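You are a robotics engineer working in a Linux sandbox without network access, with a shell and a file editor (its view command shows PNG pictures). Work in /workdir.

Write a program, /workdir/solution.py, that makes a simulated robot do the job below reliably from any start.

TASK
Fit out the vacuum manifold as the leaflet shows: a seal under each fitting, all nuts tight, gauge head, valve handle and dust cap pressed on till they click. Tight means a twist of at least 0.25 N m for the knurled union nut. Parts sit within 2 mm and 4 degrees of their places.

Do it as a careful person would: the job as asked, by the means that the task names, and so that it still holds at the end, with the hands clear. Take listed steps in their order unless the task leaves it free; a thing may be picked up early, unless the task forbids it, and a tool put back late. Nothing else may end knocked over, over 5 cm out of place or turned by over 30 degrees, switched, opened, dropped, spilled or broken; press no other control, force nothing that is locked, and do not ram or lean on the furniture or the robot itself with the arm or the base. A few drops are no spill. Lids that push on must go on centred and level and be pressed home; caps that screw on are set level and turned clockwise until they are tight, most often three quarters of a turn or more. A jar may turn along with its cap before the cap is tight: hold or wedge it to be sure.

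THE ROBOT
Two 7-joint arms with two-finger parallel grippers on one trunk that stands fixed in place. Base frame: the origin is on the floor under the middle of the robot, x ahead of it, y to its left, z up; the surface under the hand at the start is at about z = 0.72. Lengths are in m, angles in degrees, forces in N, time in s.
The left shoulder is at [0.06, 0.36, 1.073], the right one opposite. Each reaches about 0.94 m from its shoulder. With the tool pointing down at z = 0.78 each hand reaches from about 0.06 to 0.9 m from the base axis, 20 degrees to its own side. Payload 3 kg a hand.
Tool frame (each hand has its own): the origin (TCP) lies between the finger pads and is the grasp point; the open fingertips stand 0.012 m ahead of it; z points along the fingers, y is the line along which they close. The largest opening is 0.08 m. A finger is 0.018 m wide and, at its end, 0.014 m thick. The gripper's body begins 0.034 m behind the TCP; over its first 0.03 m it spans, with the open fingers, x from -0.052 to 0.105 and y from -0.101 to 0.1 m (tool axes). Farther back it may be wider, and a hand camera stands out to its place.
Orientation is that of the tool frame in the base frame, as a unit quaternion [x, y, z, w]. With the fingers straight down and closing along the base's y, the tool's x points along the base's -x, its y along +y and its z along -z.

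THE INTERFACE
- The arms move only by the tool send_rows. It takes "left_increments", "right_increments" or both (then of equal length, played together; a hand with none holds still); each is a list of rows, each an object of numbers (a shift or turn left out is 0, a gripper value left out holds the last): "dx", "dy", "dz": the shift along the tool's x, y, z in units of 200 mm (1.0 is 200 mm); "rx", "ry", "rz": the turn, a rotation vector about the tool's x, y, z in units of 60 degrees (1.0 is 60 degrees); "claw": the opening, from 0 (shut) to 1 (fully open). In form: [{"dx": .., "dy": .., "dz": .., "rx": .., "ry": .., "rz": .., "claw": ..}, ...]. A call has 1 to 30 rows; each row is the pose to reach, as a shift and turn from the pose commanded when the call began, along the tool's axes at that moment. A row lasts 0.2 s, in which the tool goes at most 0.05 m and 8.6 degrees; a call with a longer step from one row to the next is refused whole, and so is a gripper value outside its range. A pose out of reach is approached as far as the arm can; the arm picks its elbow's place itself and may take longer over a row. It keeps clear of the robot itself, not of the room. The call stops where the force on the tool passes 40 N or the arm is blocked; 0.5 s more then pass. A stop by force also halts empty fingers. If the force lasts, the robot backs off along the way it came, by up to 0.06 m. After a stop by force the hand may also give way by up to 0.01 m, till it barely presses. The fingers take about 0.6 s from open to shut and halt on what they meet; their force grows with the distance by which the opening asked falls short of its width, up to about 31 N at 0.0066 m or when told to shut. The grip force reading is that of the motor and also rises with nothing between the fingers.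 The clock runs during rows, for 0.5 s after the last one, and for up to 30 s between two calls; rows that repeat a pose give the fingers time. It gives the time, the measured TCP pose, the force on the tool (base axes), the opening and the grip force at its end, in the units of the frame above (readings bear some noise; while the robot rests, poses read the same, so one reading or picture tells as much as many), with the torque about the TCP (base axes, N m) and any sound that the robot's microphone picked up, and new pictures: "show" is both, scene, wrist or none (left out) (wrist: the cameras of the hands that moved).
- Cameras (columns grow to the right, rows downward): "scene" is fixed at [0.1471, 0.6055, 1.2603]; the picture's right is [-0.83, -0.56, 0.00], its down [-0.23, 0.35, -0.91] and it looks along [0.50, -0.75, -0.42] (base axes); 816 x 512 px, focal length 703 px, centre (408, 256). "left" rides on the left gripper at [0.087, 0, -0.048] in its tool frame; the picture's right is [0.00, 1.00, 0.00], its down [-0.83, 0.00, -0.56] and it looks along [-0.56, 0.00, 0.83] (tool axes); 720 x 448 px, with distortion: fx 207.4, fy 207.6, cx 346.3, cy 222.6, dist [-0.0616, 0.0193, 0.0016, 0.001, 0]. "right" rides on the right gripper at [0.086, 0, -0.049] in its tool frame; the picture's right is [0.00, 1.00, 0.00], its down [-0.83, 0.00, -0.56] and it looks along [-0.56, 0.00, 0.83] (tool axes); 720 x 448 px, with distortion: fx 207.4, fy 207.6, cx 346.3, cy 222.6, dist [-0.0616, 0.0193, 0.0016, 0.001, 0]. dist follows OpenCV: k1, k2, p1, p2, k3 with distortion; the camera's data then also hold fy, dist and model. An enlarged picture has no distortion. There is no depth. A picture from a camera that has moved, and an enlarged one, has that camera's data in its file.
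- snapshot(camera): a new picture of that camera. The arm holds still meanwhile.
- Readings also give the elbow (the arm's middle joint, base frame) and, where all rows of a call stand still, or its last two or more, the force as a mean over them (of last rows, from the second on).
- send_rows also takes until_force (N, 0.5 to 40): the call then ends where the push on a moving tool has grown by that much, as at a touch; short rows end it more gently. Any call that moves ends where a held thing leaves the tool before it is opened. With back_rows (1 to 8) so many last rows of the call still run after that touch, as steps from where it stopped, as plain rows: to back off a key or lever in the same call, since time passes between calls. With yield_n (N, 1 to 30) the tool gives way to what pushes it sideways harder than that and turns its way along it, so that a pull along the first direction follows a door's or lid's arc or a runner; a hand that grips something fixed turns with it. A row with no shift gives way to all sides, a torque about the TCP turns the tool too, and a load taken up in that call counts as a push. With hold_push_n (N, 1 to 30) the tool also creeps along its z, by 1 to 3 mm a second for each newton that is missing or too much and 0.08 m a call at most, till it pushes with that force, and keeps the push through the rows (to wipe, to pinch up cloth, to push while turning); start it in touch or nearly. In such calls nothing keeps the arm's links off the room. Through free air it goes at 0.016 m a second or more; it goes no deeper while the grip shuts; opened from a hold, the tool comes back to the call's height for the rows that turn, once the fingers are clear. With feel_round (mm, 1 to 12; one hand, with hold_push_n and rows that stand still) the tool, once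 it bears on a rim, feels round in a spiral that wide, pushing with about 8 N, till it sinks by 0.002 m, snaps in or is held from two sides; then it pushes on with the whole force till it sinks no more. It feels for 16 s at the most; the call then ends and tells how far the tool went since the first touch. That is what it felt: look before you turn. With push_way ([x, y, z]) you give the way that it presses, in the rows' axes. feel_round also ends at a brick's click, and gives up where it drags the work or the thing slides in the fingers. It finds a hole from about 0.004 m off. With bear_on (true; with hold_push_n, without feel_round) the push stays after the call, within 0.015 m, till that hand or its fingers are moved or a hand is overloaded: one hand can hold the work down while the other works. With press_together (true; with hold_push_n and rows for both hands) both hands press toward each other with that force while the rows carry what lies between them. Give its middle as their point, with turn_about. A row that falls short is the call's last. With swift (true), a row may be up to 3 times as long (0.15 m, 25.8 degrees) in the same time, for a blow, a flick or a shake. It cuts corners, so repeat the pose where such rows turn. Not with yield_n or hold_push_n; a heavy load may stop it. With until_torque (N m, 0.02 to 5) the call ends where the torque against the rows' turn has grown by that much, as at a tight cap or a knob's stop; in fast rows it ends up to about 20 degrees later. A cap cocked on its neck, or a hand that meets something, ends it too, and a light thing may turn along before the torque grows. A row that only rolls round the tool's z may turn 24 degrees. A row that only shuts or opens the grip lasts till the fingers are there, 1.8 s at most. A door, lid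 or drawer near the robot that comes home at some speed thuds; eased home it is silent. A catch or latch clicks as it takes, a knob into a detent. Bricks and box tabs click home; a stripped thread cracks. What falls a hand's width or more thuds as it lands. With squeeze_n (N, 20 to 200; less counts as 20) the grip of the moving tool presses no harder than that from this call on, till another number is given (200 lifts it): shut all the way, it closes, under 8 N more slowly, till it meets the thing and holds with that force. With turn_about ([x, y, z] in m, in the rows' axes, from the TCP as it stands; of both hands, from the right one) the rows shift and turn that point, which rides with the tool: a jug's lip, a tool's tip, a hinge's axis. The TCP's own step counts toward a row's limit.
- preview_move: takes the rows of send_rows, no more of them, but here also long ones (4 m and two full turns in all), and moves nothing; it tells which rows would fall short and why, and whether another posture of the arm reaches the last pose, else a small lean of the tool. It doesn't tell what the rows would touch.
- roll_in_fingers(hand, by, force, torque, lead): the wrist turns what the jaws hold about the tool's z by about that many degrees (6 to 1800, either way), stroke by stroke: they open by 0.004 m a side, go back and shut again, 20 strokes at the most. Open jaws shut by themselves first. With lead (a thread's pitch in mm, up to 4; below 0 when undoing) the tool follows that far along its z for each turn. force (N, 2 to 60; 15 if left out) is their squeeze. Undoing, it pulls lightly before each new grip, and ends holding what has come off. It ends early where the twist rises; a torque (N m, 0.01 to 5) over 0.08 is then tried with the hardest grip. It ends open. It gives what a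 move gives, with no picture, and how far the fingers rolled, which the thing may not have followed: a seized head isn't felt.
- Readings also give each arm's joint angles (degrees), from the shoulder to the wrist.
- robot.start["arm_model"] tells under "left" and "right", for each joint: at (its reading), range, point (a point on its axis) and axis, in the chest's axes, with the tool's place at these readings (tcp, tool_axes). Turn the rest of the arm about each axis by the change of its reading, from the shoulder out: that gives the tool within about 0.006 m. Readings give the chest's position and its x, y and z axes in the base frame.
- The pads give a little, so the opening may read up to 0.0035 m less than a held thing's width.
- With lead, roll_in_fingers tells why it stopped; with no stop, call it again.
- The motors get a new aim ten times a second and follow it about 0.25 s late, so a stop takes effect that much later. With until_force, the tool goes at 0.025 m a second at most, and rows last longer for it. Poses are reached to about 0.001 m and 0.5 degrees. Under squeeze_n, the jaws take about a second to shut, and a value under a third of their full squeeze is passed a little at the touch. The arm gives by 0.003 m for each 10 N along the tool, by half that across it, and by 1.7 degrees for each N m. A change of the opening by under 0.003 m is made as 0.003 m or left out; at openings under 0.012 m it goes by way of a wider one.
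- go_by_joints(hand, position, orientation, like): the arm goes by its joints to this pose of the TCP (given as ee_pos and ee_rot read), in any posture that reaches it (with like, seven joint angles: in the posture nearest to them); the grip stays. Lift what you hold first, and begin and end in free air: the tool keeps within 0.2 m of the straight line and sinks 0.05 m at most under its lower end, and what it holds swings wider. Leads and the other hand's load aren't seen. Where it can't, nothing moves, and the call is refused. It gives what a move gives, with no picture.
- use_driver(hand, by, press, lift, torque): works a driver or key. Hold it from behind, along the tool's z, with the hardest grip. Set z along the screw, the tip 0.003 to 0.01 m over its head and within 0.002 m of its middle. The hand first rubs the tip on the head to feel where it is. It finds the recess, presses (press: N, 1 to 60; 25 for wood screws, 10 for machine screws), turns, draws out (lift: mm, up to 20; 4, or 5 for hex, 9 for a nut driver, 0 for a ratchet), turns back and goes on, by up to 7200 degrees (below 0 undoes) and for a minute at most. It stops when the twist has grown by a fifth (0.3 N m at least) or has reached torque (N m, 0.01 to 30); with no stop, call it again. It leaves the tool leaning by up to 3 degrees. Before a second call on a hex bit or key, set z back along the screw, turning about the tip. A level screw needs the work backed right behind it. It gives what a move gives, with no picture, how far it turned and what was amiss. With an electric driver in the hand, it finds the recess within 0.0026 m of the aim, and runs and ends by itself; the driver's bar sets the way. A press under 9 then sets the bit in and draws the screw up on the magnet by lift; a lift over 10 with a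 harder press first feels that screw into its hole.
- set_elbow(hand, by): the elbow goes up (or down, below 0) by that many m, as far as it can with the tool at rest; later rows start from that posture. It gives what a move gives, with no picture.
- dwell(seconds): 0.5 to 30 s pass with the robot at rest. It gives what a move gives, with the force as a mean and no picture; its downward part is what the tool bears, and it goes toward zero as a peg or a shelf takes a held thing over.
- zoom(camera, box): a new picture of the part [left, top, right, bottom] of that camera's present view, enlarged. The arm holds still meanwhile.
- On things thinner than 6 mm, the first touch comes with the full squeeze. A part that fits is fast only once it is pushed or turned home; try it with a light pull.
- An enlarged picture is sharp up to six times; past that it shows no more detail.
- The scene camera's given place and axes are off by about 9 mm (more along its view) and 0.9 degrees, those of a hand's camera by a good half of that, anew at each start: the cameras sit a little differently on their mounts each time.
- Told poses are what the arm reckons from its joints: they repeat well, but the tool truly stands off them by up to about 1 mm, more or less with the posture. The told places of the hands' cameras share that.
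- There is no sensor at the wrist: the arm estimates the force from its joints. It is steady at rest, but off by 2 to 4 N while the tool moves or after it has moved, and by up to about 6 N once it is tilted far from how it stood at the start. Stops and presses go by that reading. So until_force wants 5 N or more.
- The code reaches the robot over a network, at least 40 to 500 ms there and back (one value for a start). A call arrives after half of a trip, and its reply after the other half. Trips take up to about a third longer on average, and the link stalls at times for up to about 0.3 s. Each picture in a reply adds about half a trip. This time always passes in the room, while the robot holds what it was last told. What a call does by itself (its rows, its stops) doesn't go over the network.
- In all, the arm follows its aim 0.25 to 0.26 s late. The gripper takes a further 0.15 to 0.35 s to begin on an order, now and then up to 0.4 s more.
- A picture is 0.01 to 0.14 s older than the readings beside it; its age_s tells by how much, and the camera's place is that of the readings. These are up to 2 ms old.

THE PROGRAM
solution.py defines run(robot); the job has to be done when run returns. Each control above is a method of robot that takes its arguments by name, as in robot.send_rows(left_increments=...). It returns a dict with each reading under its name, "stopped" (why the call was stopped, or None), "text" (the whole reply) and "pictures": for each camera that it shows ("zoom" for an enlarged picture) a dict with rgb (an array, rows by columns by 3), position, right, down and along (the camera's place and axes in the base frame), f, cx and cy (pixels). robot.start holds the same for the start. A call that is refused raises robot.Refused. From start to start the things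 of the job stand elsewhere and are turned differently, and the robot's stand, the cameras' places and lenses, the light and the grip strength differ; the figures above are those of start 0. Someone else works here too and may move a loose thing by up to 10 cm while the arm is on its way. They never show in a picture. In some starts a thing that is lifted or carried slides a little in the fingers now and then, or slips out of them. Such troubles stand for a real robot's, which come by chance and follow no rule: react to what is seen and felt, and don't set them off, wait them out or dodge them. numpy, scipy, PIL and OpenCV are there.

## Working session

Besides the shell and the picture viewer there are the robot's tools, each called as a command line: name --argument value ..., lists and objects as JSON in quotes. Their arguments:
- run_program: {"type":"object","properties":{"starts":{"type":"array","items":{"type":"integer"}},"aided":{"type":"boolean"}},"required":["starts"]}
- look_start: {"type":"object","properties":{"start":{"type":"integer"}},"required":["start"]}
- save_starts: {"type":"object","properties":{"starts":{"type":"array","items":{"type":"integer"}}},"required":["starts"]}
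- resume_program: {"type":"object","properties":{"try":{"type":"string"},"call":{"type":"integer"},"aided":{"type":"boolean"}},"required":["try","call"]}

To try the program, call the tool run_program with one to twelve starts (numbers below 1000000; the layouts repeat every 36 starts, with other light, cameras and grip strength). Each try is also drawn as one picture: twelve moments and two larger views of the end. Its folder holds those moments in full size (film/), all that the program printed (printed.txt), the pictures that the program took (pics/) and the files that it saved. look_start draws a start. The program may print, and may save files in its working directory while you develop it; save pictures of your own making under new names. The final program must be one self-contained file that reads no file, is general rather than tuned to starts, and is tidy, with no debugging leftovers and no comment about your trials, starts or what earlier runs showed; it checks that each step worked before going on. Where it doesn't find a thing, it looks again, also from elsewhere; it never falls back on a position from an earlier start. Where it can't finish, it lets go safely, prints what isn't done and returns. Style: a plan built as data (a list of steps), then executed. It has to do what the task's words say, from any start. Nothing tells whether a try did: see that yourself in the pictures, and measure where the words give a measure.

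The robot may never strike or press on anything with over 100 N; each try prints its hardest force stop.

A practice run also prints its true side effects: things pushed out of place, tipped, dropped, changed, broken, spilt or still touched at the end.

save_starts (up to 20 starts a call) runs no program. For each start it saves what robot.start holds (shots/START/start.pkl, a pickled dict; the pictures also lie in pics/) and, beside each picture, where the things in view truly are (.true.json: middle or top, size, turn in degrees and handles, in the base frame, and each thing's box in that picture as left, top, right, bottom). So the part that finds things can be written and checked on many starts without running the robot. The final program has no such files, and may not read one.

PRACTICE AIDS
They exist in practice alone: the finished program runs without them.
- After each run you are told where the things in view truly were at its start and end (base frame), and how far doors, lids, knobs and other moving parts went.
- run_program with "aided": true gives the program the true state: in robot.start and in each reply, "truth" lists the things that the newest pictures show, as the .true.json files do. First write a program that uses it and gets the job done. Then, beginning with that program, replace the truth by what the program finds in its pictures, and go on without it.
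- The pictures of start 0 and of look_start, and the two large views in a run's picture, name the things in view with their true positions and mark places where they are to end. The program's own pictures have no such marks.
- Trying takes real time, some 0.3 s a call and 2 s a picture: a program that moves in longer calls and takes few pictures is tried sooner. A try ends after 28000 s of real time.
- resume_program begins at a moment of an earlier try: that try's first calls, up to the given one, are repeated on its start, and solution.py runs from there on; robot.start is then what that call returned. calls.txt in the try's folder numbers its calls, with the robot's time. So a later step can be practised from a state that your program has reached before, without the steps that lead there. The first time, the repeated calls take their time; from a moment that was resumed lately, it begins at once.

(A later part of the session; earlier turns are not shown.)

```bash
cd /workdir && cat t22.py && cat lg.sh
```

```text
# survey benchmark on recorded pictures
from t18 import *
import os
note=Bench.note_leaflets
def survey_views(run):
    l=[x for x in open(f'runs/{run}/trace.txt') if ' survey [' in x][0]
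    ms=[np.array([float(v) for v in s.split('])')[0].split(',')]) for s in l.split('array([')[1:]]
    vs=[load(pic(run,n)[:-4],ms[n>6]) for n in range(1,10)]
    tb=[np.median([v.logs(1.0)[::4,::4] for v in g],axis=(0,1,2)) for g in (vs[:6],vs[6:])]
    for n,v in enumerate(vs): v.camera.table=tb[n>5]
    return vs
if __name__=='__main__':
  for run in sys.argv[1:]:
    vs=survey_views(run); P=pickle.load(open(f'runs/{run}/bench.pkl','rb'))['P']; t=time.time()
    b=Bench(P,vs); got=[]
    for _ in range(2): identify(b,vs,upright=True); got.append(len(b.loose()))
    T=truth(int(run.split('start')[1])%36); bad=[]
    for p in b.loose():
        e=min(apart(c,p.fit.base) for n,c,_ in T if K[n] is p.kind)
        if e>0.006: bad.append((p.kind.name,p.fit.base[:2].round(2),round(p.fit.score,2)))
    print(run,got,'low',[(p.kind.name.split()[-1],round(p.fit.score,2)) for p in b.loose() if p.fit.score<0.45],'BAD',bad,'%.0fs'%(time.time()-t),flush=True)
#!/bin/sh
cut -c1-210 "$1"/trace.txt | sed "s/stopped in row \([0-9]*\) ([a-z]* hand): the force on the tool changed by as much.*/TOUCH \1/; s/stopped in row \([0-9]*\) ([a-z]* hand): the torque grew.*/TORQUE \1/; s/\['until_[a-z]*'\]//; s/\[\]//; s/  */ /g; s/\[ /[/g; s/array//g"
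```

```bash
cd /workdir && (python3 t22.py 032_start76 032_start85 031_start57 031_start29 031_start42 032_start77 > r1.txt 2>&1 & python3 t22.py 032_start78 032_start79 032_start81 031_start43 031_start46 031_start68 > r2.txt 2>&1; wait); cat r1.txt r2.txt
```

```text
032_start76 [15, 15] low [('tube', 0.36), ('nut', 0.4), ('head', 0.43), ('valve', 0.38), ('nut', 0.38), ('handle', 0.31), ('nut', 0.36), ('stub', 0.38), ('nut', 0.32)] BAD [] 13s
032_start85 [15, 15] low [('tube', 0.4), ('nut', 0.42), ('head', 0.44), ('seal', 0.4), ('valve', 0.37), ('nut', 0.39), ('handle', 0.35), ('seal', 0.37), ('barb', 0.36), ('nut', 0.35), ('seal', 0.37), ('stub', 0.35), ('nut', 0.33)] BAD [] 13s
031_start57 [15, 15] low [('head', 0.44), ('valve', 0.36), ('nut', 0.37), ('nut', 0.35), ('stub', 0.34), ('nut', 0.32)] BAD [] 14s
031_start29 [15, 15] low [('head', 0.44), ('handle', 0.34), ('nut', 0.37), ('nut', 0.34)] BAD [] 12s
031_start42 [15, 15] low [('tube', 0.44), ('head', 0.37), ('seal', 0.45), ('nut', 0.35), ('seal', 0.44), ('barb', 0.45), ('nut', 0.33), ('seal', 0.39), ('nut', 0.32)] BAD [] 12s
032_start77 [15, 15] low [('tube', 0.41), ('valve', 0.42), ('nut', 0.42), ('handle', 0.31), ('barb', 0.31), ('nut', 0.4), ('cap', 0.33), ('stub', 0.36), ('nut', 0.35)] BAD [] 11s
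032_start78 [15, 15] low [('tube', 0.41), ('seal', 0.43), ('valve', 0.43), ('nut', 0.43), ('handle', 0.41), ('seal', 0.42), ('barb', 0.35), ('nut', 0.4), ('cap', 0.38), ('seal', 0.42), ('nut', 0.38)] BAD [] 12s
032_start79 [15, 15] low [('tube', 0.42), ('seal', 0.45), ('nut', 0.44), ('nut', 0.45)] BAD [] 14s
032_start81 [15, 15] low [('head', 0.45), ('nut', 0.42), ('handle', 0.43), ('barb', 0.4), ('nut', 0.39), ('cap', 0.44), ('stub', 0.39), ('nut', 0.36)] BAD [] 13s
031_start43 [15, 15] low [('tube', 0.4), ('nut', 0.44), ('nut', 0.4), ('handle', 0.39), ('nut', 0.39), ('stub', 0.41), ('nut', 0.42)] BAD [] 11s
031_start46 [15, 15] low [('tube', 0.44), ('nut', 0.42), ('seal', 0.42), ('valve', 0.45), ('nut', 0.42), ('handle', 0.41), ('seal', 0.43), ('barb', 0.3), ('nut', 0.4), ('cap', 0.35), ('seal', 0.37), ('nut', 0.39)] BAD [] 12s
031_start68 [15, 15] low [('nut', 0.43), ('nut', 0.43), ('handle', 0.4), ('nut', 0.41), ('stub', 0.43), ('nut', 0.4)] BAD [] 12s
```

```bash
cd /workdir && cat src/a_head.py src/b_shape.py
```

```text
"""Fit out the vacuum manifold: four seals, four fittings, four union nuts and three push-on tops.

Every part is a turned shape, so it is found by laying its outline on the edges in the hand cameras' pictures.
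Grasps and paths are checked against a height map of the bench. The job itself is the list that plan() returns.
"""
import contextlib
import copy
import functools
import itertools
from collections import Counter
from dataclasses import dataclass, field, replace

import cv2
import numpy as np
from scipy.ndimage import maximum_filter1d
from scipy.optimize import least_squares
from scipy.spatial import Delaunay, cKDTree
from scipy.spatial.transform import Rotation

MM = 0.001
AHEAD, LEFT, UP = np.eye(3)
TABLE = 0.72


class Trouble(Exception):
    """Something did not go as planned; the step is taken up again from what can be seen."""


class Lost(Trouble):
    """A part is no longer where it was known to be."""

    def __init__(self, text, near):
        super().__init__(text)
        self.near = np.array([*near[:2], TABLE])


def unit(v):
    v = np.asarray(v, float)
    return v / np.linalg.norm(v, axis=-1, keepdims=True)


def spin(vector):
    """The rotation matrix of a rotation vector given in degrees."""
    return Rotation.from_rotvec(vector, degrees=True).as_matrix()


def angle_between(a, b):
    return float(np.degrees(np.arctan2(np.linalg.norm(np.cross(a, b)), np.dot(a, b))))


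def across(axis):
    """Two unit vectors square to the axis and to each other."""
    u = unit(np.cross(axis, LEFT if abs(axis[1]) < 0.8 else AHEAD))
    return u, np.cross(axis, u)


def bearing(degrees):
    """The level unit vector at that angle from straight ahead."""
    a = np.radians(degrees)
    return np.stack([np.cos(a), np.sin(a), np.zeros_like(a)], axis=-1)


def apart(a, b):
    """The distance between points as seen from above."""
    return np.linalg.norm((np.asarray(a) - np.asarray(b))[..., :2], axis=-1)


def lattice(*ways):
    """All shifts made of steps along some directions; each way is (direction, reach, step)."""
    shifts = np.zeros((1, 3))
    for direction, reach, step in ways:
        count = int(round(reach / step))
        shifts = (shifts[:, None] + np.arange(-count, count + 1)[:, None] * step * np.asarray(direction, float)).reshape(-1, 3)
    return shifts


# ---------------------------------------------------------------- the parts' shapes

RIM, LOBED = "rim", "lobed"
LOBES, LOBE_RISE = 8, 1.1 * MM
GREY = (0.08, 0.045)


class Shape:
    """A turned body. Each section is a closed line of (radius, height) in mm; a third entry marks a crisp or a lobed rim."""

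    CELL = 0.1 * MM

    def __init__(self, *sections):
        self.sections = sections
        lines = [np.array([p[:2] for p in section], float) * MM for section in sections]
        self.corners = np.vstack(lines)
        self.rims = [(p[0] * MM, p[1] * MM, p[2] == LOBED) for section in sections for p in section if len(p) > 2]
        self.radius, self.height = self.corners.max(axis=0)
        self.lowest = self.corners[:, 1].min()
        self.middle = (self.height + self.lowest) / 2
        self.phase = 0.0
        solid = np.zeros((np.array([self.height - self.lowest, self.radius]) / self.CELL).astype(int) + 3, np.uint8)
        for line in lines:
            cv2.fillPoly(solid, [np.round((line - [0, self.lowest]) / self.CELL + [0, 1]).astype(np.int32)], 1)
        self.solid = cv2.erode(solid, np.ones((3, 3), np.uint8)).astype(bool)
        sides = [(a, b) for line in lines for a, b in zip(line, np.roll(line, -1, axis=0))]
        self.walls = [(a, b) for a, b in sides if b[1] - a[1] > 2.5 * MM and min(a[0], b[0]) > 0]
        rings = np.vstack([np.linspace(a, b, int(np.linalg.norm(b - a) / MM) + 2)[1:] for a, b in sides])
        self.skin = np.vstack([r * bearing(np.linspace(0, 360, int(2 * np.pi * r / MM) + 2)) + h * UP for r, h in rings])

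    def under(self, other, height):
        """This shape with another one set on it at that height."""
        return Shape(*self.sections, *([(p[0], p[1] + height / MM, *p[2:]) for p in section] for section in other.sections))

    def variants(self, count):
        """The shape at several turns of its lobes, if it has any."""
        if not any(lobed for _, _, lobed in self.rims):
            return [self]
        shapes = [copy.copy(self) for _ in range(count)]
        for k, shape in enumerate(shapes):
            shape.phase = 2 * np.pi * k / count
        return shapes

    def surface(self, base, axis):
        return base + self.skin @ np.array([*across(axis), axis])

    def lift(self, axis):
        """How high the base is when the shape rests on a level surface with this axis."""
        return float(np.max(self.corners[:, 0] * np.hypot(axis[0], axis[1]) - self.corners[:, 1] * axis[2]))

    def meets(self, other):
        """How high over the other shape's base this one's is when, 2 mm off centre, it comes down on it."""
        under = np.where(self.solid.any(axis=0), self.solid.argmax(axis=0), 1e6)
        over = maximum_filter1d(np.where(other.solid.any(axis=0), len(other.solid) - other.solid[::-1].argmax(axis=0), -1e6), 41)
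        return max(top - bottom for top, bottom in zip(over, under)) * self.CELL + other.lowest - self.lowest

    def hides(self, base, axis, points, eye):
        """Which of the points this body hides from the eye."""
        ray = unit(eye - points)
        start = points - base
        reach = np.hypot(self.radius, self.height - self.middle)
        nearest = np.sum((self.middle * axis - start) * ray, axis=1)
        first = np.maximum(nearest - reach, 0.35 * MM)
        steps = first[:, None] + np.maximum(nearest + reach - first, 0)[:, None] * np.linspace(0, 1, 48) ** 1.5
        h = (start @ axis)[:, None] + steps * (ray @ axis)[:, None]
        squared = np.sum(start ** 2, axis=1)[:, None] + 2 * steps * np.sum(start * ray, axis=1)[:, None] + steps ** 2
        r = np.sqrt(np.maximum(squared - h * h, 0))
        row = np.clip((h - self.lowest) / self.CELL + 1.5, 0, self.solid.shape[0] - 1).astype(int)
        col = np.minimum(r / self.CELL + 0.5, self.solid.shape[1] - 1).astype(int)
        return self.solid[row, col].any(axis=1)

    def outline(self, base, axis, eye, step):
        """Points about a step apart, with their tangents, along the rims and flanks that the eye sees."""
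        u, v = across(axis)
        points, tangents = [], []
        for r, h, lobed in self.rims:
            a = np.linspace(0, 2 * np.pi, max(12, int(2 * np.pi * r / step)), endpoint=False)[:, None]
            out, wave = np.cos(a) * u + np.sin(a) * v, LOBES * a + self.phase
            points.append(base + h * axis + (r + lobed * LOBE_RISE * (1 + np.cos(wave))) * out)
            tangents.append(unit(r * (np.cos(a) * v - np.sin(a) * u) - lobed * LOBE_RISE * LOBES * np.sin(wave) * out))
        rise = (eye - base) @ axis
        off = np.linalg.norm(eye - base - rise * axis) + 1e-9
        u = (eye - base - rise * axis) / off
        v = np.cross(axis, u)
        for (r0, h0), (r1, h1) in self.walls:
            cos = (r0 + (r1 - r0) / (h1 - h0) * (rise - h0)) / off
            if abs(cos) < 0.9:
                count = max(2, int((h1 - h0) / step))
                t = (np.arange(count)[:, None] + 0.5) / count
                for side in (-1, 1):
                    out = cos * u + side * np.sqrt(1 - cos * cos) * v
                    run = (r1 - r0) * out + (h1 - h0) * axis
                    points.append(base + r0 * out + h0 * axis + t * run)
                    tangents.append(np.tile(unit(run), (count, 1)))
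        points, tangents = np.vstack(points), np.vstack(tangents)
        seen = ~self.hides(base, axis, points, eye)
        return points[seen], tangents[seen]


@dataclass(eq=False)
class Kind:
    name: str
    shape: Shape
    seat: float          # mm from the port's top up to its base, once it is set on
    tint: tuple = GREY   # log(red / green) and log(blue / green), against the table's
    width: float = 19    # mm across, where the pads hold it
    holds: tuple = ()    # mm over its base at which it may be held, the best first
    lying: float = 90    # degrees that its axis leans when it lies on its side; 0 if it always falls flat
    slides: float = 0    # mm over its seat from which it slides down by itself
    sinks: float = 0     # mm that it goes down when it is made fast
    sure: float = 0.3    # the score at which a close fit is believed

    def likeness(self, tint):
        """How well a tint, paler or deeper, matches this kind's."""
        own, seen = np.subtract(self.tint, GREY), np.subtract(tint, GREY)
        depth = np.clip(seen @ own / (own @ own + 1e-9), 0.35, 1.8)
        return float(np.exp(-np.sum((seen - depth * own) ** 2) / (0.12 + 0.15 * depth * np.linalg.norm(own)) ** 2))

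    def resting_axes(self):
        """Upright, upside down if its ends are alike in width, and on its side in many directions."""
        lean = np.radians(self.lying)
        sideways = np.sin(lean) * bearing(np.arange(0, 360, 15.0)) + np.cos(lean) * UP
        return [UP, *[-UP] * (self.lying == 90), *sideways] if lean else [UP]


FLANGE = [(0, 4.5), (10.5, 4.5), (10.5, 0.8, RIM), (11.3, 0, RIM), (15, 0), (15.5, 0.5, RIM), (15.5, 6.4, RIM), (15, 7, RIM)]
PORT = Kind("port", Shape([
    (10.35, -14), (16, -14), (16, -12.5), (17, -11.75, RIM), (17, -1.4, RIM), (16.1, -0.5, RIM), (15.55, 0, RIM), (11.3, 0, RIM),
    (10.35, -1.1, RIM)]), seat=0)
SEAL = Kind("seal", Shape([
    (7.95, 0.5), (8.4, 0), (9.25, 0, RIM), (10.05, 1, RIM), (10.05, 4), (13.35, 4, RIM), (15.05, 6, RIM), (13.35, 8, RIM),
    (10.05, 8, RIM), (10.05, 11, RIM), (9.25, 12, RIM), (8.4, 12), (7.95, 11.5, RIM)]), seat=-4, width=30, holds=(6,), lying=0)
SENSOR = Kind("sensor tube", Shape(FLANGE + [
    (9.5, 7, RIM), (9.5, 39, RIM), (8.5, 40, RIM), (6, 40.5, RIM), (6, 53, RIM), (5, 54, RIM), (0, 54)]),
    seat=4, holds=(27, 21, 33, 36), lying=100.4)
VALVE = Kind("vent valve", Shape(FLANGE + [
    (9.5, 7, RIM), (9.5, 31, RIM), (8.5, 32, RIM), (4, 32.4, RIM), (4, 47, RIM), (3, 48, RIM), (0, 48)]),
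    seat=4, tint=(0.25, -0.4), holds=(23, 19, 27), lying=103.7)
BARB = Kind("hose barb", Shape(FLANGE + [
    (9.5, 7, RIM), (9.5, 23, RIM), (8.5, 24, RIM), (6.9, 24.3, RIM), (5.9, 30), (6.9, 30.3, RIM), (5.9, 36), (6.9, 36.3, RIM),
    (5.9, 42), (6.9, 42.3, RIM), (5.9, 48), (6.9, 48.3, RIM), (5.8, 54, RIM), (4.25, 54, RIM), (4.25, 44), (0, 44)]),
    seat=4, tint=(0.5, -0.21), holds=(19, 17), lying=101.5)
STUB = Kind("blanking stub", Shape(FLANGE + [
    (8.5, 7, RIM), (8.5, 16), (9.3, 16), (9.3, 33.5), (8.4, 33.5, RIM), (7.85, 34, RIM), (0, 34)]),
    seat=4, tint=(-0.25, 0.45), holds=(24, 20, 29), lying=103)
NUT = Kind("union nut", Shape([
    (18.5, 0, RIM), (21.4, 0), (22, 0.6, RIM), (22, 2), (22.7, 2), (22.7, 20.5), (22, 20.5), (22, 21.75, RIM), (20.95, 22.8, RIM),
    (11.1, 22.8, RIM), (10.15, 21.85, RIM), (10.15, 19.6, RIM), (18.5, 19)]),
    seat=-2.7, width=45.5, holds=(12, 16, 19), slides=5, sinks=5.3)
HEAD = Kind("gauge head", Shape([
    (0, 13), (6.3, 13), (6.3, 0, RIM), (18.6, 0), (19, 0.35, RIM), (19, 13.1, RIM), (18.6, 14), (19, 14.75, RIM), (19, 38.6, RIM),
    (18, 39.8, RIM), (17.55, 40.5), (17.55, 42.15, RIM), (16.05, 43.7, RIM), (3.05, 44, RIM), (2.45, 44.8, RIM), (0, 44.8)]),
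    seat=49.3, tint=(-0.19, -0.16), width=38, holds=(26, 20, 34), sinks=5.5)
HANDLE = Kind("valve handle", Shape([
    (0, 11), (4.2, 11), (4.2, 0, RIM), (9, 0, RIM), (9, 3), (15.5, 3, LOBED), (15.5, 5), (15.5, 7), (15.5, 9), (15.5, 11), (15.5, 13),
    (15.5, 13.5, LOBED), (15.4, 14, RIM), (8.5, 14, RIM), (8, 15, RIM), (0, 15)]),
    seat=42.5, width=35, holds=(8.5, 11), sinks=2, sure=0.2)
CAP = Kind("dust cap", Shape([
    (0, 16), (7, 16), (7, 0, RIM), (9.7, 0), (10.3, 0.65, RIM), (10.3, 16, RIM), (10, 17), (10.3, 18), (10.3, 18.75, RIM),
    (9.05, 20, RIM), (0, 20)]), seat=42.8, tint=(0.72, 0.02), width=20.6, holds=(11, 15), sinks=1)

# What the leaflet puts on each port, from the bottom up.
LABELS = ("GAUGE", "VENT", "PUMP", "SPARE")
PILES = ((SEAL, SENSOR, NUT, HEAD), (SEAL, VALVE, NUT, HANDLE), (SEAL, BARB, NUT, CAP), (SEAL, STUB, NUT))
STOCK = [kind for pile in PILES for kind in pile]
```

```bash
cd /workdir && cat src/c_view.py
```

```text
# ---------------------------------------------------------------- pictures

@dataclass
class Fit:
    shape: Shape
    base: np.ndarray
    axis: np.ndarray
    score: float = 0.0  # the share of the visible outline that lies on edges
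    share: float = 1.0  # the share of the outline that is visible

    @property
    def centre(self):
        return self.base + self.shape.middle * self.axis

    @property
    def leans(self):
        """Whether it stands on neither of its ends."""
        return abs(self.axis[2]) < 0.985

    def turned(self, axis):
        return Fit(self.shape, self.centre - self.shape.middle * axis, axis)

    def carried(self, origin, axes):
        """This fit, given in a frame with that origin and those axes, in the base frame."""
        return Fit(self.shape, origin + axes @ self.base, axes @ self.axis, self.score, self.share)

    def within(self, origin, axes):
        """This fit in a frame with that origin and those axes."""
        return self.carried(-origin @ axes, axes.T)

    @property
    def screen(self):
        return functools.partial(self.shape.hides, self.base, self.axis)


@dataclass
class Camera:
    mount: np.ndarray = field(default_factory=lambda: np.zeros(6))  # its shift and turn from where it is told to be
    table: np.ndarray = None                                        # the log colour that the table has in its pictures


class View:
    """An enlarged picture from a hand camera, with its edges. Screens tell which points are hidden in it."""

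    def __init__(self, picture, camera, screens=(), scale=1.0):
        self.rgb = cv2.resize(picture["rgb"], None, fx=scale, fy=scale, interpolation=cv2.INTER_AREA)
        self.camera, self.screens = camera, list(screens)
        self.f, self.centre = scale * picture["f"], scale * np.array([picture["cx"], picture["cy"]]) - 0.5
        self.told_axes = Rotation.from_matrix(np.array([picture[k] for k in ("right", "down", "along")]).T).as_matrix()
        self.told_eye = np.array(picture["position"], float)
        self.size = np.array(self.rgb.shape[1::-1])
        self.remount(camera.mount)
        self.find_edges()

    def remount(self, mount):
        """Correct the told camera pose by a shift and a turn in the camera's own axes."""
        self.eye = self.told_eye + self.told_axes @ mount[:3]
        self.axes = self.told_axes @ spin(mount[3:])

    def logs(self, blur):
        return np.log(cv2.GaussianBlur(self.rgb.astype(np.float32), (0, 0), blur) + 30)

    def find_edges(self):
        image = self.logs(0.9)
        gx = cv2.Scharr(image, -1, 1, 0, scale=1 / 32)
        gy = cv2.Scharr(image, -1, 0, 1, scale=1 / 32)
        xx, yy, xy = (gx * gx).sum(2), (gy * gy).sum(2), (gx * gy).sum(2)
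        strength = np.sqrt(np.hypot(xx - yy, 2 * xy))
        angle = 0.5 * np.arctan2(2 * xy, xx - yy)
        floor = max(0.008, 2.6 * float(np.percentile(strength, 35)))
        nx, ny = np.cos(angle), np.sin(angle)
        cols, rows = np.meshgrid(*(np.arange(n, dtype=np.float32) for n in self.size))
        ahead = cv2.remap(strength, cols + nx, rows + ny, cv2.INTER_LINEAR, borderValue=9)
        behind = cv2.remap(strength, cols - nx, rows - ny, cv2.INTER_LINEAR, borderValue=9)
        crest = (strength > floor) & (strength >= ahead) & (strength > behind)
        s, a, b = strength[crest], ahead[crest], behind[crest]
        self.normals = np.column_stack([nx[crest], ny[crest]]).astype(float)
        self.edges = np.column_stack([cols[crest], rows[crest]]) + self.normals * (0.5 * (a - b) / (2 * s - a - b))[:, None]
        self.weights = s * s / (s * s + (1.8 * floor) ** 2)
        self.tree = cKDTree(self.edges)
        self.grain = np.zeros(strength.shape + (2,), np.float32)
        self.grain[crest] = self.weights[:, None] * np.column_stack([np.cos(2 * angle[crest]), np.sin(2 * angle[crest])])
        self.crest, self.blurred = crest, (None, None)

    def only(self, wanted):
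        """This view with only some of its edges."""
        view = copy.copy(self)
        view.grain, view.weights, view.blurred = self.grain.copy(), self.weights * wanted, (None, None)
        view.grain[self.crest] *= wanted[:, None]
        return view

    def project(self, points):
        local = (points - self.eye) @ self.axes
        return local[..., :2] / np.maximum(local[..., 2:], 1e-3) * self.f + self.centre

    def on_level(self, pixels, z):
        flat = (np.asarray(pixels, float) - self.centre) / self.f
        rays = np.concatenate([flat, np.ones(flat.shape[:-1] + (1,))], axis=-1) @ self.axes.T
        return self.eye + rays * ((z - self.eye[2]) / np.minimum(rays[..., 2:], -0.05))

    def shows(self, points, margin=2):
        pixels = self.project(points)
        return np.all((pixels >= margin) & (pixels <= self.size - 1 - margin), axis=-1)

    def clear(self, points, screens=()):
        """Which points are in the picture and not hidden."""
        keep = self.shows(points)
        for screen in (*self.screens, *screens):
            keep[keep] = ~screen(points[keep], self.eye)
        return keep

    def pixel(self, point):
        """The size of a pixel at a point."""
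        return max((point - self.eye) @ self.axes[:, 2], 0.02) / self.f

    def trace(self, fit, step, screens=()):
        """A part's outline where the picture can show it: points, pixels, normals, and the share that is left."""
        points, tangents = fit.shape.outline(fit.base, fit.axis, self.eye, step)
        keep = self.clear(points, screens)
        pixels = self.project(points[keep])
        run = self.project(points[keep] + 1e-5 * tangents[keep]) - pixels
        run /= np.linalg.norm(run, axis=1, keepdims=True) + 1e-12
        return points[keep], pixels, run[:, ::-1] * [-1, 1], float(keep.mean())

    def match(self, pixels, normals, gate):
        """For each outline point, how far along its normal the nearest edge of like direction lies, and its weight."""
        far, index = self.tree.query(pixels, k=10, distance_upper_bound=gate + 1.0)
        index = np.minimum(index, len(self.edges) - 1)
        far = np.where(np.abs(np.einsum("nkc,nc->nk", self.normals[index], normals)) > 0.92, far, np.inf)
        rows, best = np.arange(len(pixels)), far.argmin(axis=1)
        chosen = index[rows, best]
        gap = np.sum((self.edges[chosen] - pixels) * normals, axis=1)
        return gap, np.isfinite(far[rows, best]) * np.clip(1 - (gap / gate) ** 2, 0, 1) ** 2 * self.weights[chosen]

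    def sweep(self, fit, shifts, blur, screens=()):
        """The shift of a part at which edges of like direction, blurred by so many pixels, best cover its outline."""
        points, _, normals, share = self.trace(fit, max(1.5 * MM, 4 * self.pixel(fit.base)), screens)
        if len(points) < 12:
            return Fit(fit.shape, fit.base, fit.axis, 0.0, share)
        if self.blurred[0] != blur:
            self.blurred = blur, cv2.GaussianBlur(self.grain, (0, 0), blur) * (2.5 * blur)
        wanted = np.column_stack([normals[:, 0] ** 2 - normals[:, 1] ** 2, 2 * normals[:, 0] * normals[:, 1]]).astype(np.float32)
        local = ((points - self.eye) @ self.axes).astype(np.float32)
        scores = []
        for chunk in np.array_split((shifts @ self.axes).astype(np.float32), len(shifts) // 1000 + 1):
            scale = np.float32(self.f) / np.maximum(local[:, 2] + chunk[:, 2:], 1e-3)
            cols, rows = ((local[:, k] + chunk[:, k:k + 1]) * scale + np.float32(self.centre[k]) for k in (0, 1))
            found = cv2.remap(self.blurred[1], cols, rows, cv2.INTER_LINEAR)
            scores.append(np.clip(found[..., 0] * wanted[:, 0] + found[..., 1] * wanted[:, 1], -0.3, 1.0).mean(axis=1))
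        scores = np.concatenate(scores)
        return Fit(fit.shape, fit.base + shifts[scores.argmax()], fit.axis, float(scores.max()), share)

    def tint(self, fit, screens=()):
        """The tint of a part's visible surface."""
        points = fit.shape.surface(fit.base, fit.axis)[::13]
        points = points[self.clear(points, [fit.screen, *screens])]
        if not len(points):
            return GREY
        cols, rows = np.round(self.project(points)).astype(int).T
        red, green, blue = np.median(np.log(self.rgb[rows, cols] + 30.0), axis=0) - self.camera.table
        return red - green, blue - green


def settle(views, fit, ways, turns=(), screens=(), gates=(3.0, 2.2, 1.6, 1.2, 1.2)):
    """Draw a part's outline onto the nearest edges. Ways and turns are the shifts and rotation vectors that it may well take."""
    ways, turns = np.reshape(ways, (-1, 3)), np.radians(np.reshape(turns, (-1, 3)))
    moved = np.zeros(len(ways) + len(turns))
    for gate in gates:
        stiffness, pull, weights, shares = np.eye(len(moved)), -moved, [], []
        for view in views:
            points, pixels, normals, share = view.trace(fit, max(0.7 * MM, 2.5 * view.pixel(fit.base)), screens)
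            shares.append(share)
            if len(points) < 12:
                continue
            gap, weight = view.match(pixels, normals, gate)
            motions = [*ways, *(np.cross(turn, points - fit.centre) for turn in turns)]
            slopes = np.array([np.sum((view.project(points + 0.01 * m) - pixels) * normals, axis=1) / 0.01 for m in motions])
            stiffness, pull = stiffness + slopes * weight @ slopes.T / 1.5 ** 2, pull + slopes * weight @ gap / 1.5 ** 2
            weights.append(weight)
        if not weights:
            return Fit(fit.shape, fit.base, fit.axis, 0.0, 0.0)
        change = np.linalg.solve(stiffness, pull)
        moved += change
        axis = spin(np.degrees(change[len(ways):] @ turns)) @ fit.axis
        fit = Fit(fit.shape, fit.centre + change[:len(ways)] @ ways - fit.shape.middle * axis, axis,
                  float(np.concatenate(weights).mean()), max(shares))
    return fit


def best(fits):
    return max(fits, key=lambda fit: fit.score * min(1.0, 0.3 + fit.share * 1.4))


def unless(fit, rival):
    """A fit, unless its rival is clearly better."""
    return rival if rival.score > 1.2 * fit.score else fit


def locate(view, fit, ways, turns=(), screens=()):
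    """Fit a part that may have shifted by up to each of the ways, and turned by about each of the turns."""
    pixel = view.pixel(fit.centre)
    sight = unit(fit.centre - view.eye)
    reaches = np.linalg.norm(ways, axis=1)
    directions = np.array(ways) / reaches[:, None]
    seen = np.maximum(np.linalg.norm(np.cross(directions, sight), axis=1), fit.shape.radius / np.linalg.norm(fit.centre - view.eye))
    blur = max(1.5, round(float(np.max(reaches * seen)) / pixel / 24, 1))
    shifts = lattice(*zip(directions, reaches, 1.4 * blur * pixel / seen))
    axes = [spin(np.array(signs) @ np.reshape(turns, (-1, 3))) @ fit.axis for signs in itertools.product((0, -1, 1), repeat=len(turns))]
    fit = best(view.sweep(Fit(shape, fit.base, fit.axis).turned(axis), shifts, blur, screens)
               for axis in axes for shape in fit.shape.variants(3))
    shifts = lattice(*zip(directions, np.minimum(reaches, 1.5 * blur * pixel / seen), 1.2 * pixel / seen))
    fit = best(view.sweep(Fit(shape, fit.base, fit.axis), shifts, 1.2, screens) for shape in fit.shape.variants(16))
    return settle([view], fit, ways, turns, screens)


def level(reach):
    return [reach * AHEAD, reach * LEFT]


def facing(view, point, reach, depth):
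    """Ways across and along the line of sight."""
    sight = unit(point - view.eye)
    return [reach * way for way in across(sight)] + [depth * sight]
```

```bash
cd /workdir && cat src/d_bench.py
```

```text
# ---------------------------------------------------------------- the bench

PITCH = 78 * MM
PORT_TOP = TABLE + 76 * MM
PLATE = 6 * MM
SPOT = 48 * MM
STRANGE, LOW_STRANGE = 75 * MM, 20 * MM  # how high a thing is taken to be that is none of the job's: as a rule, and at need


@dataclass(eq=False)
class Part:
    kind: Kind
    fit: Fit = None      # where it is; None while it is lost or in a hand
    fast: bool = False   # screwed tight or clicked home
    turned: float = 0.0  # degrees, since it was set on
    detours: int = 0     # how often it was put down on the table
    checked: Fit = None  # the last place of it that was checked for being shut off later


class Relief:
    """Heights over the bench, on a grid of millimetres."""

    ORIGIN = np.array([0.15, -0.95])
    SIZE = (1050, 1550)

    def __init__(self, heights=None, fits=()):
        self.heights = np.full(self.SIZE, TABLE, np.float32) if heights is None else heights.astype(np.float32)
        for fit in fits:
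            points = fit.shape.surface(fit.base, fit.axis)
            np.maximum.at(self.heights, self.cells(points), points[:, 2].astype(np.float32))

    @classmethod
    def grid(cls, every=1):
        xs, ys = (cls.ORIGIN[k] + np.arange(0, cls.SIZE[k], every) * MM for k in (0, 1))
        return np.stack(np.broadcast_arrays(xs[:, None], ys, TABLE), axis=-1).astype(np.float32)

    def cells(self, points):
        return tuple(np.clip((points[..., k] - self.ORIGIN[k]) / MM + 0.5, 0, self.SIZE[k] - 1).astype(int) for k in (0, 1))

    def at(self, points):
        return self.heights[self.cells(points)]

    def gap(self, points):
        """The least height of the points over the relief."""
        return float(np.min(points[:, 2] - self.at(points)))

    def widened(self, margin):
        size = 2 * round(margin / MM) + 1
        return Relief(cv2.dilate(self.heights, cv2.getStructuringElement(cv2.MORPH_ELLIPSE, (size, size))))

    def screen(self, points, eye):
        ray = unit(eye - points)
        steps = points[:, None] + ray[:, None] * np.linspace(4 * MM, 0.15, 60)[:, None]
        return np.any((self.at(steps) > steps[..., 2] + 2 * MM) & (steps[..., 2] < eye[2]), axis=1)


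class Bench:
    """What stands where: the manifold, the leaflets, other people's things, and the parts of the job."""

    def __init__(self, ports, views):
        self.ports = ports
        self.along = unit(ports[0] - ports[-1])
        self.front = np.cross(UP, self.along)
        self.stacks = [[Part(PORT, Fit(PORT.shape, port, UP), True)] for port in ports]
        self.parts = [Part(kind) for kind in STOCK]
        self.fixed = self.manifold()
        self.mistaken = []  # fits that a closer look did not bear out
        self.note_leaflets(views)
        self.note_lines(views)

    def manifold(self):
        offset = Relief.grid() - self.ports.mean(axis=0).astype(np.float32)
        along, front = np.abs(offset @ self.along) / MM, offset @ self.front / MM

        def tube(radius, length):
            return (33 + np.sqrt(np.maximum(radius ** 2 - front ** 2, 0))) * (np.abs(front) <= radius) * (along <= length)

        plate = PLATE / MM * (along <= 161) * (front <= 52) * (front >= -39)
        bolts = 11 * (np.abs(along - 150) <= 6) * ((np.abs(front - 42) <= 6) | (np.abs(front + 29) <= 6))
        saddles = 33 * (np.abs(along - 78) <= 10) * (np.abs(front) <= 28)
        return TABLE + np.max([plate, bolts, saddles, tube(20, 155), tube(24, 156) * (along >= 147)], axis=0) * MM

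    def relief(self, without=(), strange=STRANGE, more=()):
        """The bench with the parts on it. Strange things are taken to be so high."""
        parts = [stack[0] for stack in self.stacks] + self.parts
        fits = [part.fit for part in parts if part.fit and part not in without]
        return Relief(np.maximum(self.fixed, TABLE + self.strange * strange), [*fits, *more])

    def on_plate(self, fit):
        """A fit on the table, raised and tipped as it would rest if it lies on the manifold's base plate."""
        floor = Relief(np.minimum(self.fixed, TABLE + PLATE))
        if floor.gap(fit.shape.surface(fit.base, fit.axis)) > -MM:
            return fit
        tipped = [fit.turned(spin(turn) @ fit.axis) for turn in lattice((AHEAD, 15, 3), (LEFT, 15, 3))]
        rests = [replace(one, base=one.base - floor.gap(one.shape.surface(one.base, one.axis)) * UP) for one in tipped]
        return min(rests, key=lambda rest: rest.centre[2] + 0.02 * MM * angle_between(rest.axis, fit.axis))

    def missing(self):
        return [part for part in self.parts if not part.fit]

    def loose(self):
        return [part for part in self.parts if part.fit and not any(part in stack for stack in self.stacks)]

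    def doubt(self, part, text):
        """Forget where a part was taken to be, and give the trouble that has it looked for."""
        self.mistaken.append(part.fit)
        part.fit = None
        return Lost(text, self.mistaken[-1].centre)

    def fitted(self, kind, port):
        return next((part for part in self.stacks[port] if part.kind is kind), None)

    def wants(self, kind, port):
        """Whether a part of this kind is the next to go on a port."""
        return not self.fitted(kind, port) and kind in PILES[port][:len(self.stacks[port])]

    def seat(self, kind, port, fast=False):
        return Fit(kind.shape, self.ports[port] + (kind.seat - fast * kind.sinks) * MM * UP, UP)

    def pile(self, port):
        """A port with all that is on it, as one shape."""
        shape = PORT.shape
        for part in self.stacks[port][1:]:
            shape = shape.under(part.kind.shape, part.fit.base[2] - PORT_TOP)
        return Fit(shape, self.ports[port], UP)

    def note_leaflets(self, views):
        """A big white patch is a leaflet: a board that leans back from its near edge."""
        def white(view):
            return closed((view.logs(1.0) - view.camera.table).min(axis=2) > 0.3, 7, 7)

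        grid = Relief.grid(3)
        mask = opened((vote(views, grid, white) > 0.3) & ((grid - self.ports[0]) @ self.front < -0.05), 3, 3)
        count, labels, stats, _ = cv2.connectedComponentsWithStats(mask)
        for label in range(1, count):
            if stats[label, cv2.CC_STAT_AREA] * (3 * MM) ** 2 > 0.005:
                columns = np.flatnonzero((labels == label).any(axis=0))
                self.add_board(grid[(labels[:, columns] == label).argmax(axis=0), columns].astype(float))

    def add_board(self, edge):
        """Stand a board on the longest straight stretch of a patch's near edge."""
        backs = np.array([spin(turn * UP) @ -self.front for turn in np.arange(-20, 20, 0.5)])
        depths = backs @ edge.T
        in_line = np.abs(depths[:, :, None] - depths[:, None]) < 3 * MM
        turn, k = np.unravel_index(in_line.sum(axis=2).argmax(), depths.shape)
        offset, run = Relief.grid() - edge[k].astype(np.float32), np.cross(UP, backs[turn])
        along, back, reach = offset @ run, offset @ backs[turn] + 5 * MM, (edge[in_line[turn, k]] - edge[k]) @ run
        inside = (along > reach.min() - 4 * MM) & (along < reach.max() + 4 * MM) & (back > 0) & (back < 0.2)
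        self.fixed = np.maximum(self.fixed, TABLE + inside * np.minimum(2.1 * back + 3 * MM, 0.27))

    def note_lines(self, views):
        """Find the yellow lines between workplaces. Till more is known, all that is well beyond one is strange."""
        def yellow(view):
            red, _, blue = (view.logs(1.0) - view.camera.table).transpose(2, 0, 1)
            return red - blue > 0.25

        grid = Relief.grid(2)
        self.paint = opened(closed(vote(views, grid, yellow) > 0.3, 31, 1), 101, 1)
        lines, side = grid[0, self.paint.any(axis=0), 1], Relief.grid()[..., 1]
        self.strange = ((side > lines.min(initial=np.inf, where=lines > self.ports[0][1]) + 0.06)
                        | (side < lines.max(initial=-np.inf, where=lines < self.ports[-1][1]) - 0.06))

    def note_strangers(self, views):
        """Mark what has crisp edges, is no painted line, and is none of the known things or their shadows; and what is unseen."""
        def crisp(view):
            edges = closed(np.linalg.norm(view.grain, axis=2) > 0.7, 13, 13)
            _, labels, stats, _ = cv2.connectedComponentsWithStats(1 - edges, connectivity=4)
            return (labels == 0) | (stats[labels, cv2.CC_STAT_AREA] * view.pixel(view.on_level(view.size / 2, TABLE)) ** 2 < 0.008)

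        grid, relief = Relief.grid(2), self.relief(strange=0).widened(14 * MM)
        odd = vote(views, grid, crisp)
        mask = (odd > 0.6) & (relief.heights[::2, ::2] < TABLE + MM) & (cv2.dilate(self.paint, np.ones((7, 7), np.uint8)) == 0)
        for view in views:
            mask[mask] = ~(view.shows(grid[mask]) & relief.screen(grid[mask], view.eye))
        _, labels, stats, _ = cv2.connectedComponentsWithStats(opened(mask, 6, 6))
        mask = (labels > 0) & (stats[labels, cv2.CC_STAT_AREA] * (2 * MM) ** 2 > (25 * MM) ** 2)
        self.strange = (mask | (odd < 0)).repeat(2, axis=0).repeat(2, axis=1)


def opened(mask, *size):
    return cv2.morphologyEx(mask.astype(np.uint8), cv2.MORPH_OPEN, np.ones(size, np.uint8))


def closed(mask, *size):
    return cv2.morphologyEx(mask.astype(np.uint8), cv2.MORPH_CLOSE, np.ones(size, np.uint8))


def vote(views, points, marks):
    """For each point, the share of the views of it that mark its pixel; below zero where none shows it."""
    marked, seen = np.zeros((2, *points.shape[:-1]))
    for view in views:
        shown = view.shows(points)
        marked += cv2.remap(marks(view).astype(np.uint8), view.project(points).astype(np.float32), None, cv2.INTER_NEAREST) * shown
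        seen += shown
    return np.where(seen > 0, marked / np.maximum(seen, 1), -1)


def busy_spots(views, z, takes):
    """The middles of the squares on a level in which there are edges, each with the views that show it from nearest."""
    spots = {}
    for view in views:
        points = view.on_level(view.edges, z + 8 * MM)
        squares, which = np.unique(np.floor(points[:, :2] / SPOT).astype(int), axis=0, return_inverse=True)
        for square, count in zip(squares, np.bincount(which.ravel(), view.weights * (view.weights > 0.5))):
            middle = np.append((square + 0.5) * SPOT, z)
            if count * view.pixel(middle) > 12 * MM and view.shows(middle):
                whole = view.shows(middle, SPOT / view.pixel(middle))
                spots.setdefault(tuple(square), []).append((apart(view.eye, middle) - whole, middle, view))
    return [(middle, view) for shown in spots.values() for _, middle, view in sorted(shown, key=lambda s: s[0])[:takes]]


def scan(spots, shape, axes, keep, taken=None):
    """The best distinct free places for a shape that rests on the spots' level with one of the axes: pairs of fit and view."""
    found = []
    for (middle, view), axis in itertools.product(spots, axes):
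        step = max(2.6 * view.pixel(middle), 2 * MM)
        shifts = lattice((AHEAD, SPOT / 2 + MM, step), (LEFT, SPOT / 2 + MM, step))
        if taken:
            shifts = shifts[taken.at(middle + shifts) < middle[2] + 8 * MM]
        base = middle + UP * (shape.lift(axis) + shape.lowest) - shape.middle * axis * [1, 1, 0]
        blur = round(step / view.pixel(middle) / 1.3 * 2) / 2
        if len(shifts):
            found.append((best(view.sweep(Fit(variant, base, axis), shifts, blur) for variant in shape.variants(3)), view))
    chosen = []
    for fit, view in sorted(found, key=lambda pair: -pair[0].score * pair[0].share):
        if len(chosen) < keep and not any(apart(fit.centre, other.centre) < 6 * MM and fit.axis @ other.axis > 0.95 for other, _ in chosen):
            chosen.append((fit, view))
    return chosen


def find_ports(views):
    """The tops of the four ports, from the gauge's end, which is on the left of one who reads the labels."""
    fits = [settle([view], fit, level(3 * MM)) for fit, view in scan(busy_spots(views, PORT_TOP, 1), PORT.shape, [UP], 20)]
    rows = []
    for first, last in itertools.permutations(fits, 2):
        if first.base[1] > last.base[1] and abs(apart(first.base, last.base) - 3 * PITCH) < 0.015:
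            row = np.linspace(first.base, last.base, 4)
            scores = [max((fit.score for fit in fits if apart(fit.base, port) < 8 * MM), default=0) for port in row]
            rows.append((sum(scores), row))
    score, row = max(rows, key=lambda pair: pair[0], default=(0, None))
    return row if score > 0.9 else None


def calibrate(views, ports):
    """Find how the views' camera sits on its hand from where it shows the ports. Gives the ports' true places too."""
    def row(x):
        heading = np.degrees(np.arctan2(*(ports[0] - ports[-1])[1::-1])) + x[8]
        return ports.mean(axis=0) + [*x[6:8], 0] + np.outer([1.5, 0.5, -0.5, -1.5], PITCH * bearing(heading))

    def errors(x):
        misses = [x[:6] / [6 * MM, 6 * MM, 6 * MM, 0.5, 0.5, 0.5] / 2]
        for view, port, pixel, size in sightings:
            view.remount(x[:6])
            misses.append((view.project(row(x)[port]) - pixel) * size / (0.2 * MM))
        return np.concatenate(misses)

    x = np.append(views[0].camera.mount, np.zeros(3))
    for reach, depth in ((22 * MM, 12 * MM), (4 * MM, 2 * MM)):
        sightings = []
        for view, (port, top) in itertools.product(views, enumerate(row(x))):
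            view.remount(x[:6])
            if view.shows(top, 12 * MM / view.pixel(top)):
                fit = locate(view, Fit(PORT.shape, top, UP), facing(view, top, reach, depth))
                if fit.score > 0.3:
                    sightings.append((view, port, view.project(fit.base), view.pixel(top)))
        if len({view for view, *_ in sightings}) < 3:
            raise Trouble("too few pictures show the ports")
        x = least_squares(errors, x, loss="soft_l1", x_scale=[MM, MM, MM, 1, 1, 1, MM, MM, 1]).x
    if np.median(np.abs(errors(x))) > 3:
        raise Trouble("the pictures of the ports do not agree")
    views[0].camera.mount = x[:6]
    return row(x)


def identify(bench, views, upright=False, plainly=False, among_strangers=False):
    """Give each of the missing parts the best free place at which the pictures show a thing of its kind."""
    if not bench.missing():
        return
    screens, known = [bench.relief(strange=0).screen], bench.relief(strange=0 if among_strangers else STRANGE).widened(3 * MM)
    known.heights[known.heights < TABLE + PLATE + MM] = TABLE

    def unexplained(view):
        rays = [view.on_level(view.edges, TABLE + height * MM) for height in range(0, 140, 6)]
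        return view.only(~np.any([known.at(ray) > ray[:, 2] + MM for ray in rays], axis=0))

    whole = {unexplained(view): view for view in views}
    spots, sightings = busy_spots(whole, TABLE, 2), []
    for kind in dict.fromkeys(part.kind for part in bench.missing()):
        found = scan(spots, kind.shape, [UP] if upright else kind.resting_axes(), 80, known)
        found.sort(key=lambda pair: -pair[0].score * pair[0].share * (0.3 + kind.likeness(pair[1].tint(pair[0]))))
        for fit, bare in found[:10 + 2 * STOCK.count(kind)]:
            view, turns = whole[bare], [] if abs(fit.axis[2]) > 0.9 else [8 * UP]
            fit = locate(view, bench.on_plate(fit), level(4 * MM), turns, screens)
            if fit.score > 0.2 and fit.share > 0.3:
                fit = settle([other for other in views if other.shows(fit.centre)], fit, level(2 * MM), turns, screens, (2.0, 1.5, 1.5))
                doubts = sum(fit.shape.sections is wrong.shape.sections and apart(fit.centre, wrong.centre) < 5 * MM
                             and fit.axis @ wrong.axis > 0.9 for wrong in bench.mistaken) + 0.6 * (fit.axis[2] < -0.9)
                sightings.append((fit.score * kind.likeness(view.tint(fit, screens)) * 0.7 ** doubts, kind, fit))
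    for score, kind, fit in sorted(sightings, key=lambda s: -s[0]):
        waiting = [part for part in bench.missing() if part.kind is kind]
        free = all(apart(fit.centre, other.fit.centre) > 0.7 * (fit.shape.radius + other.fit.shape.radius) for other in bench.loose())
        if waiting and free and score > (0.15 + kind.sure if plainly else 0.22):
            waiting[0].fit = fit
            if among_strangers:
                bench.strange &= Relief(fits=[fit]).widened(20 * MM).heights < TABLE + MM
```

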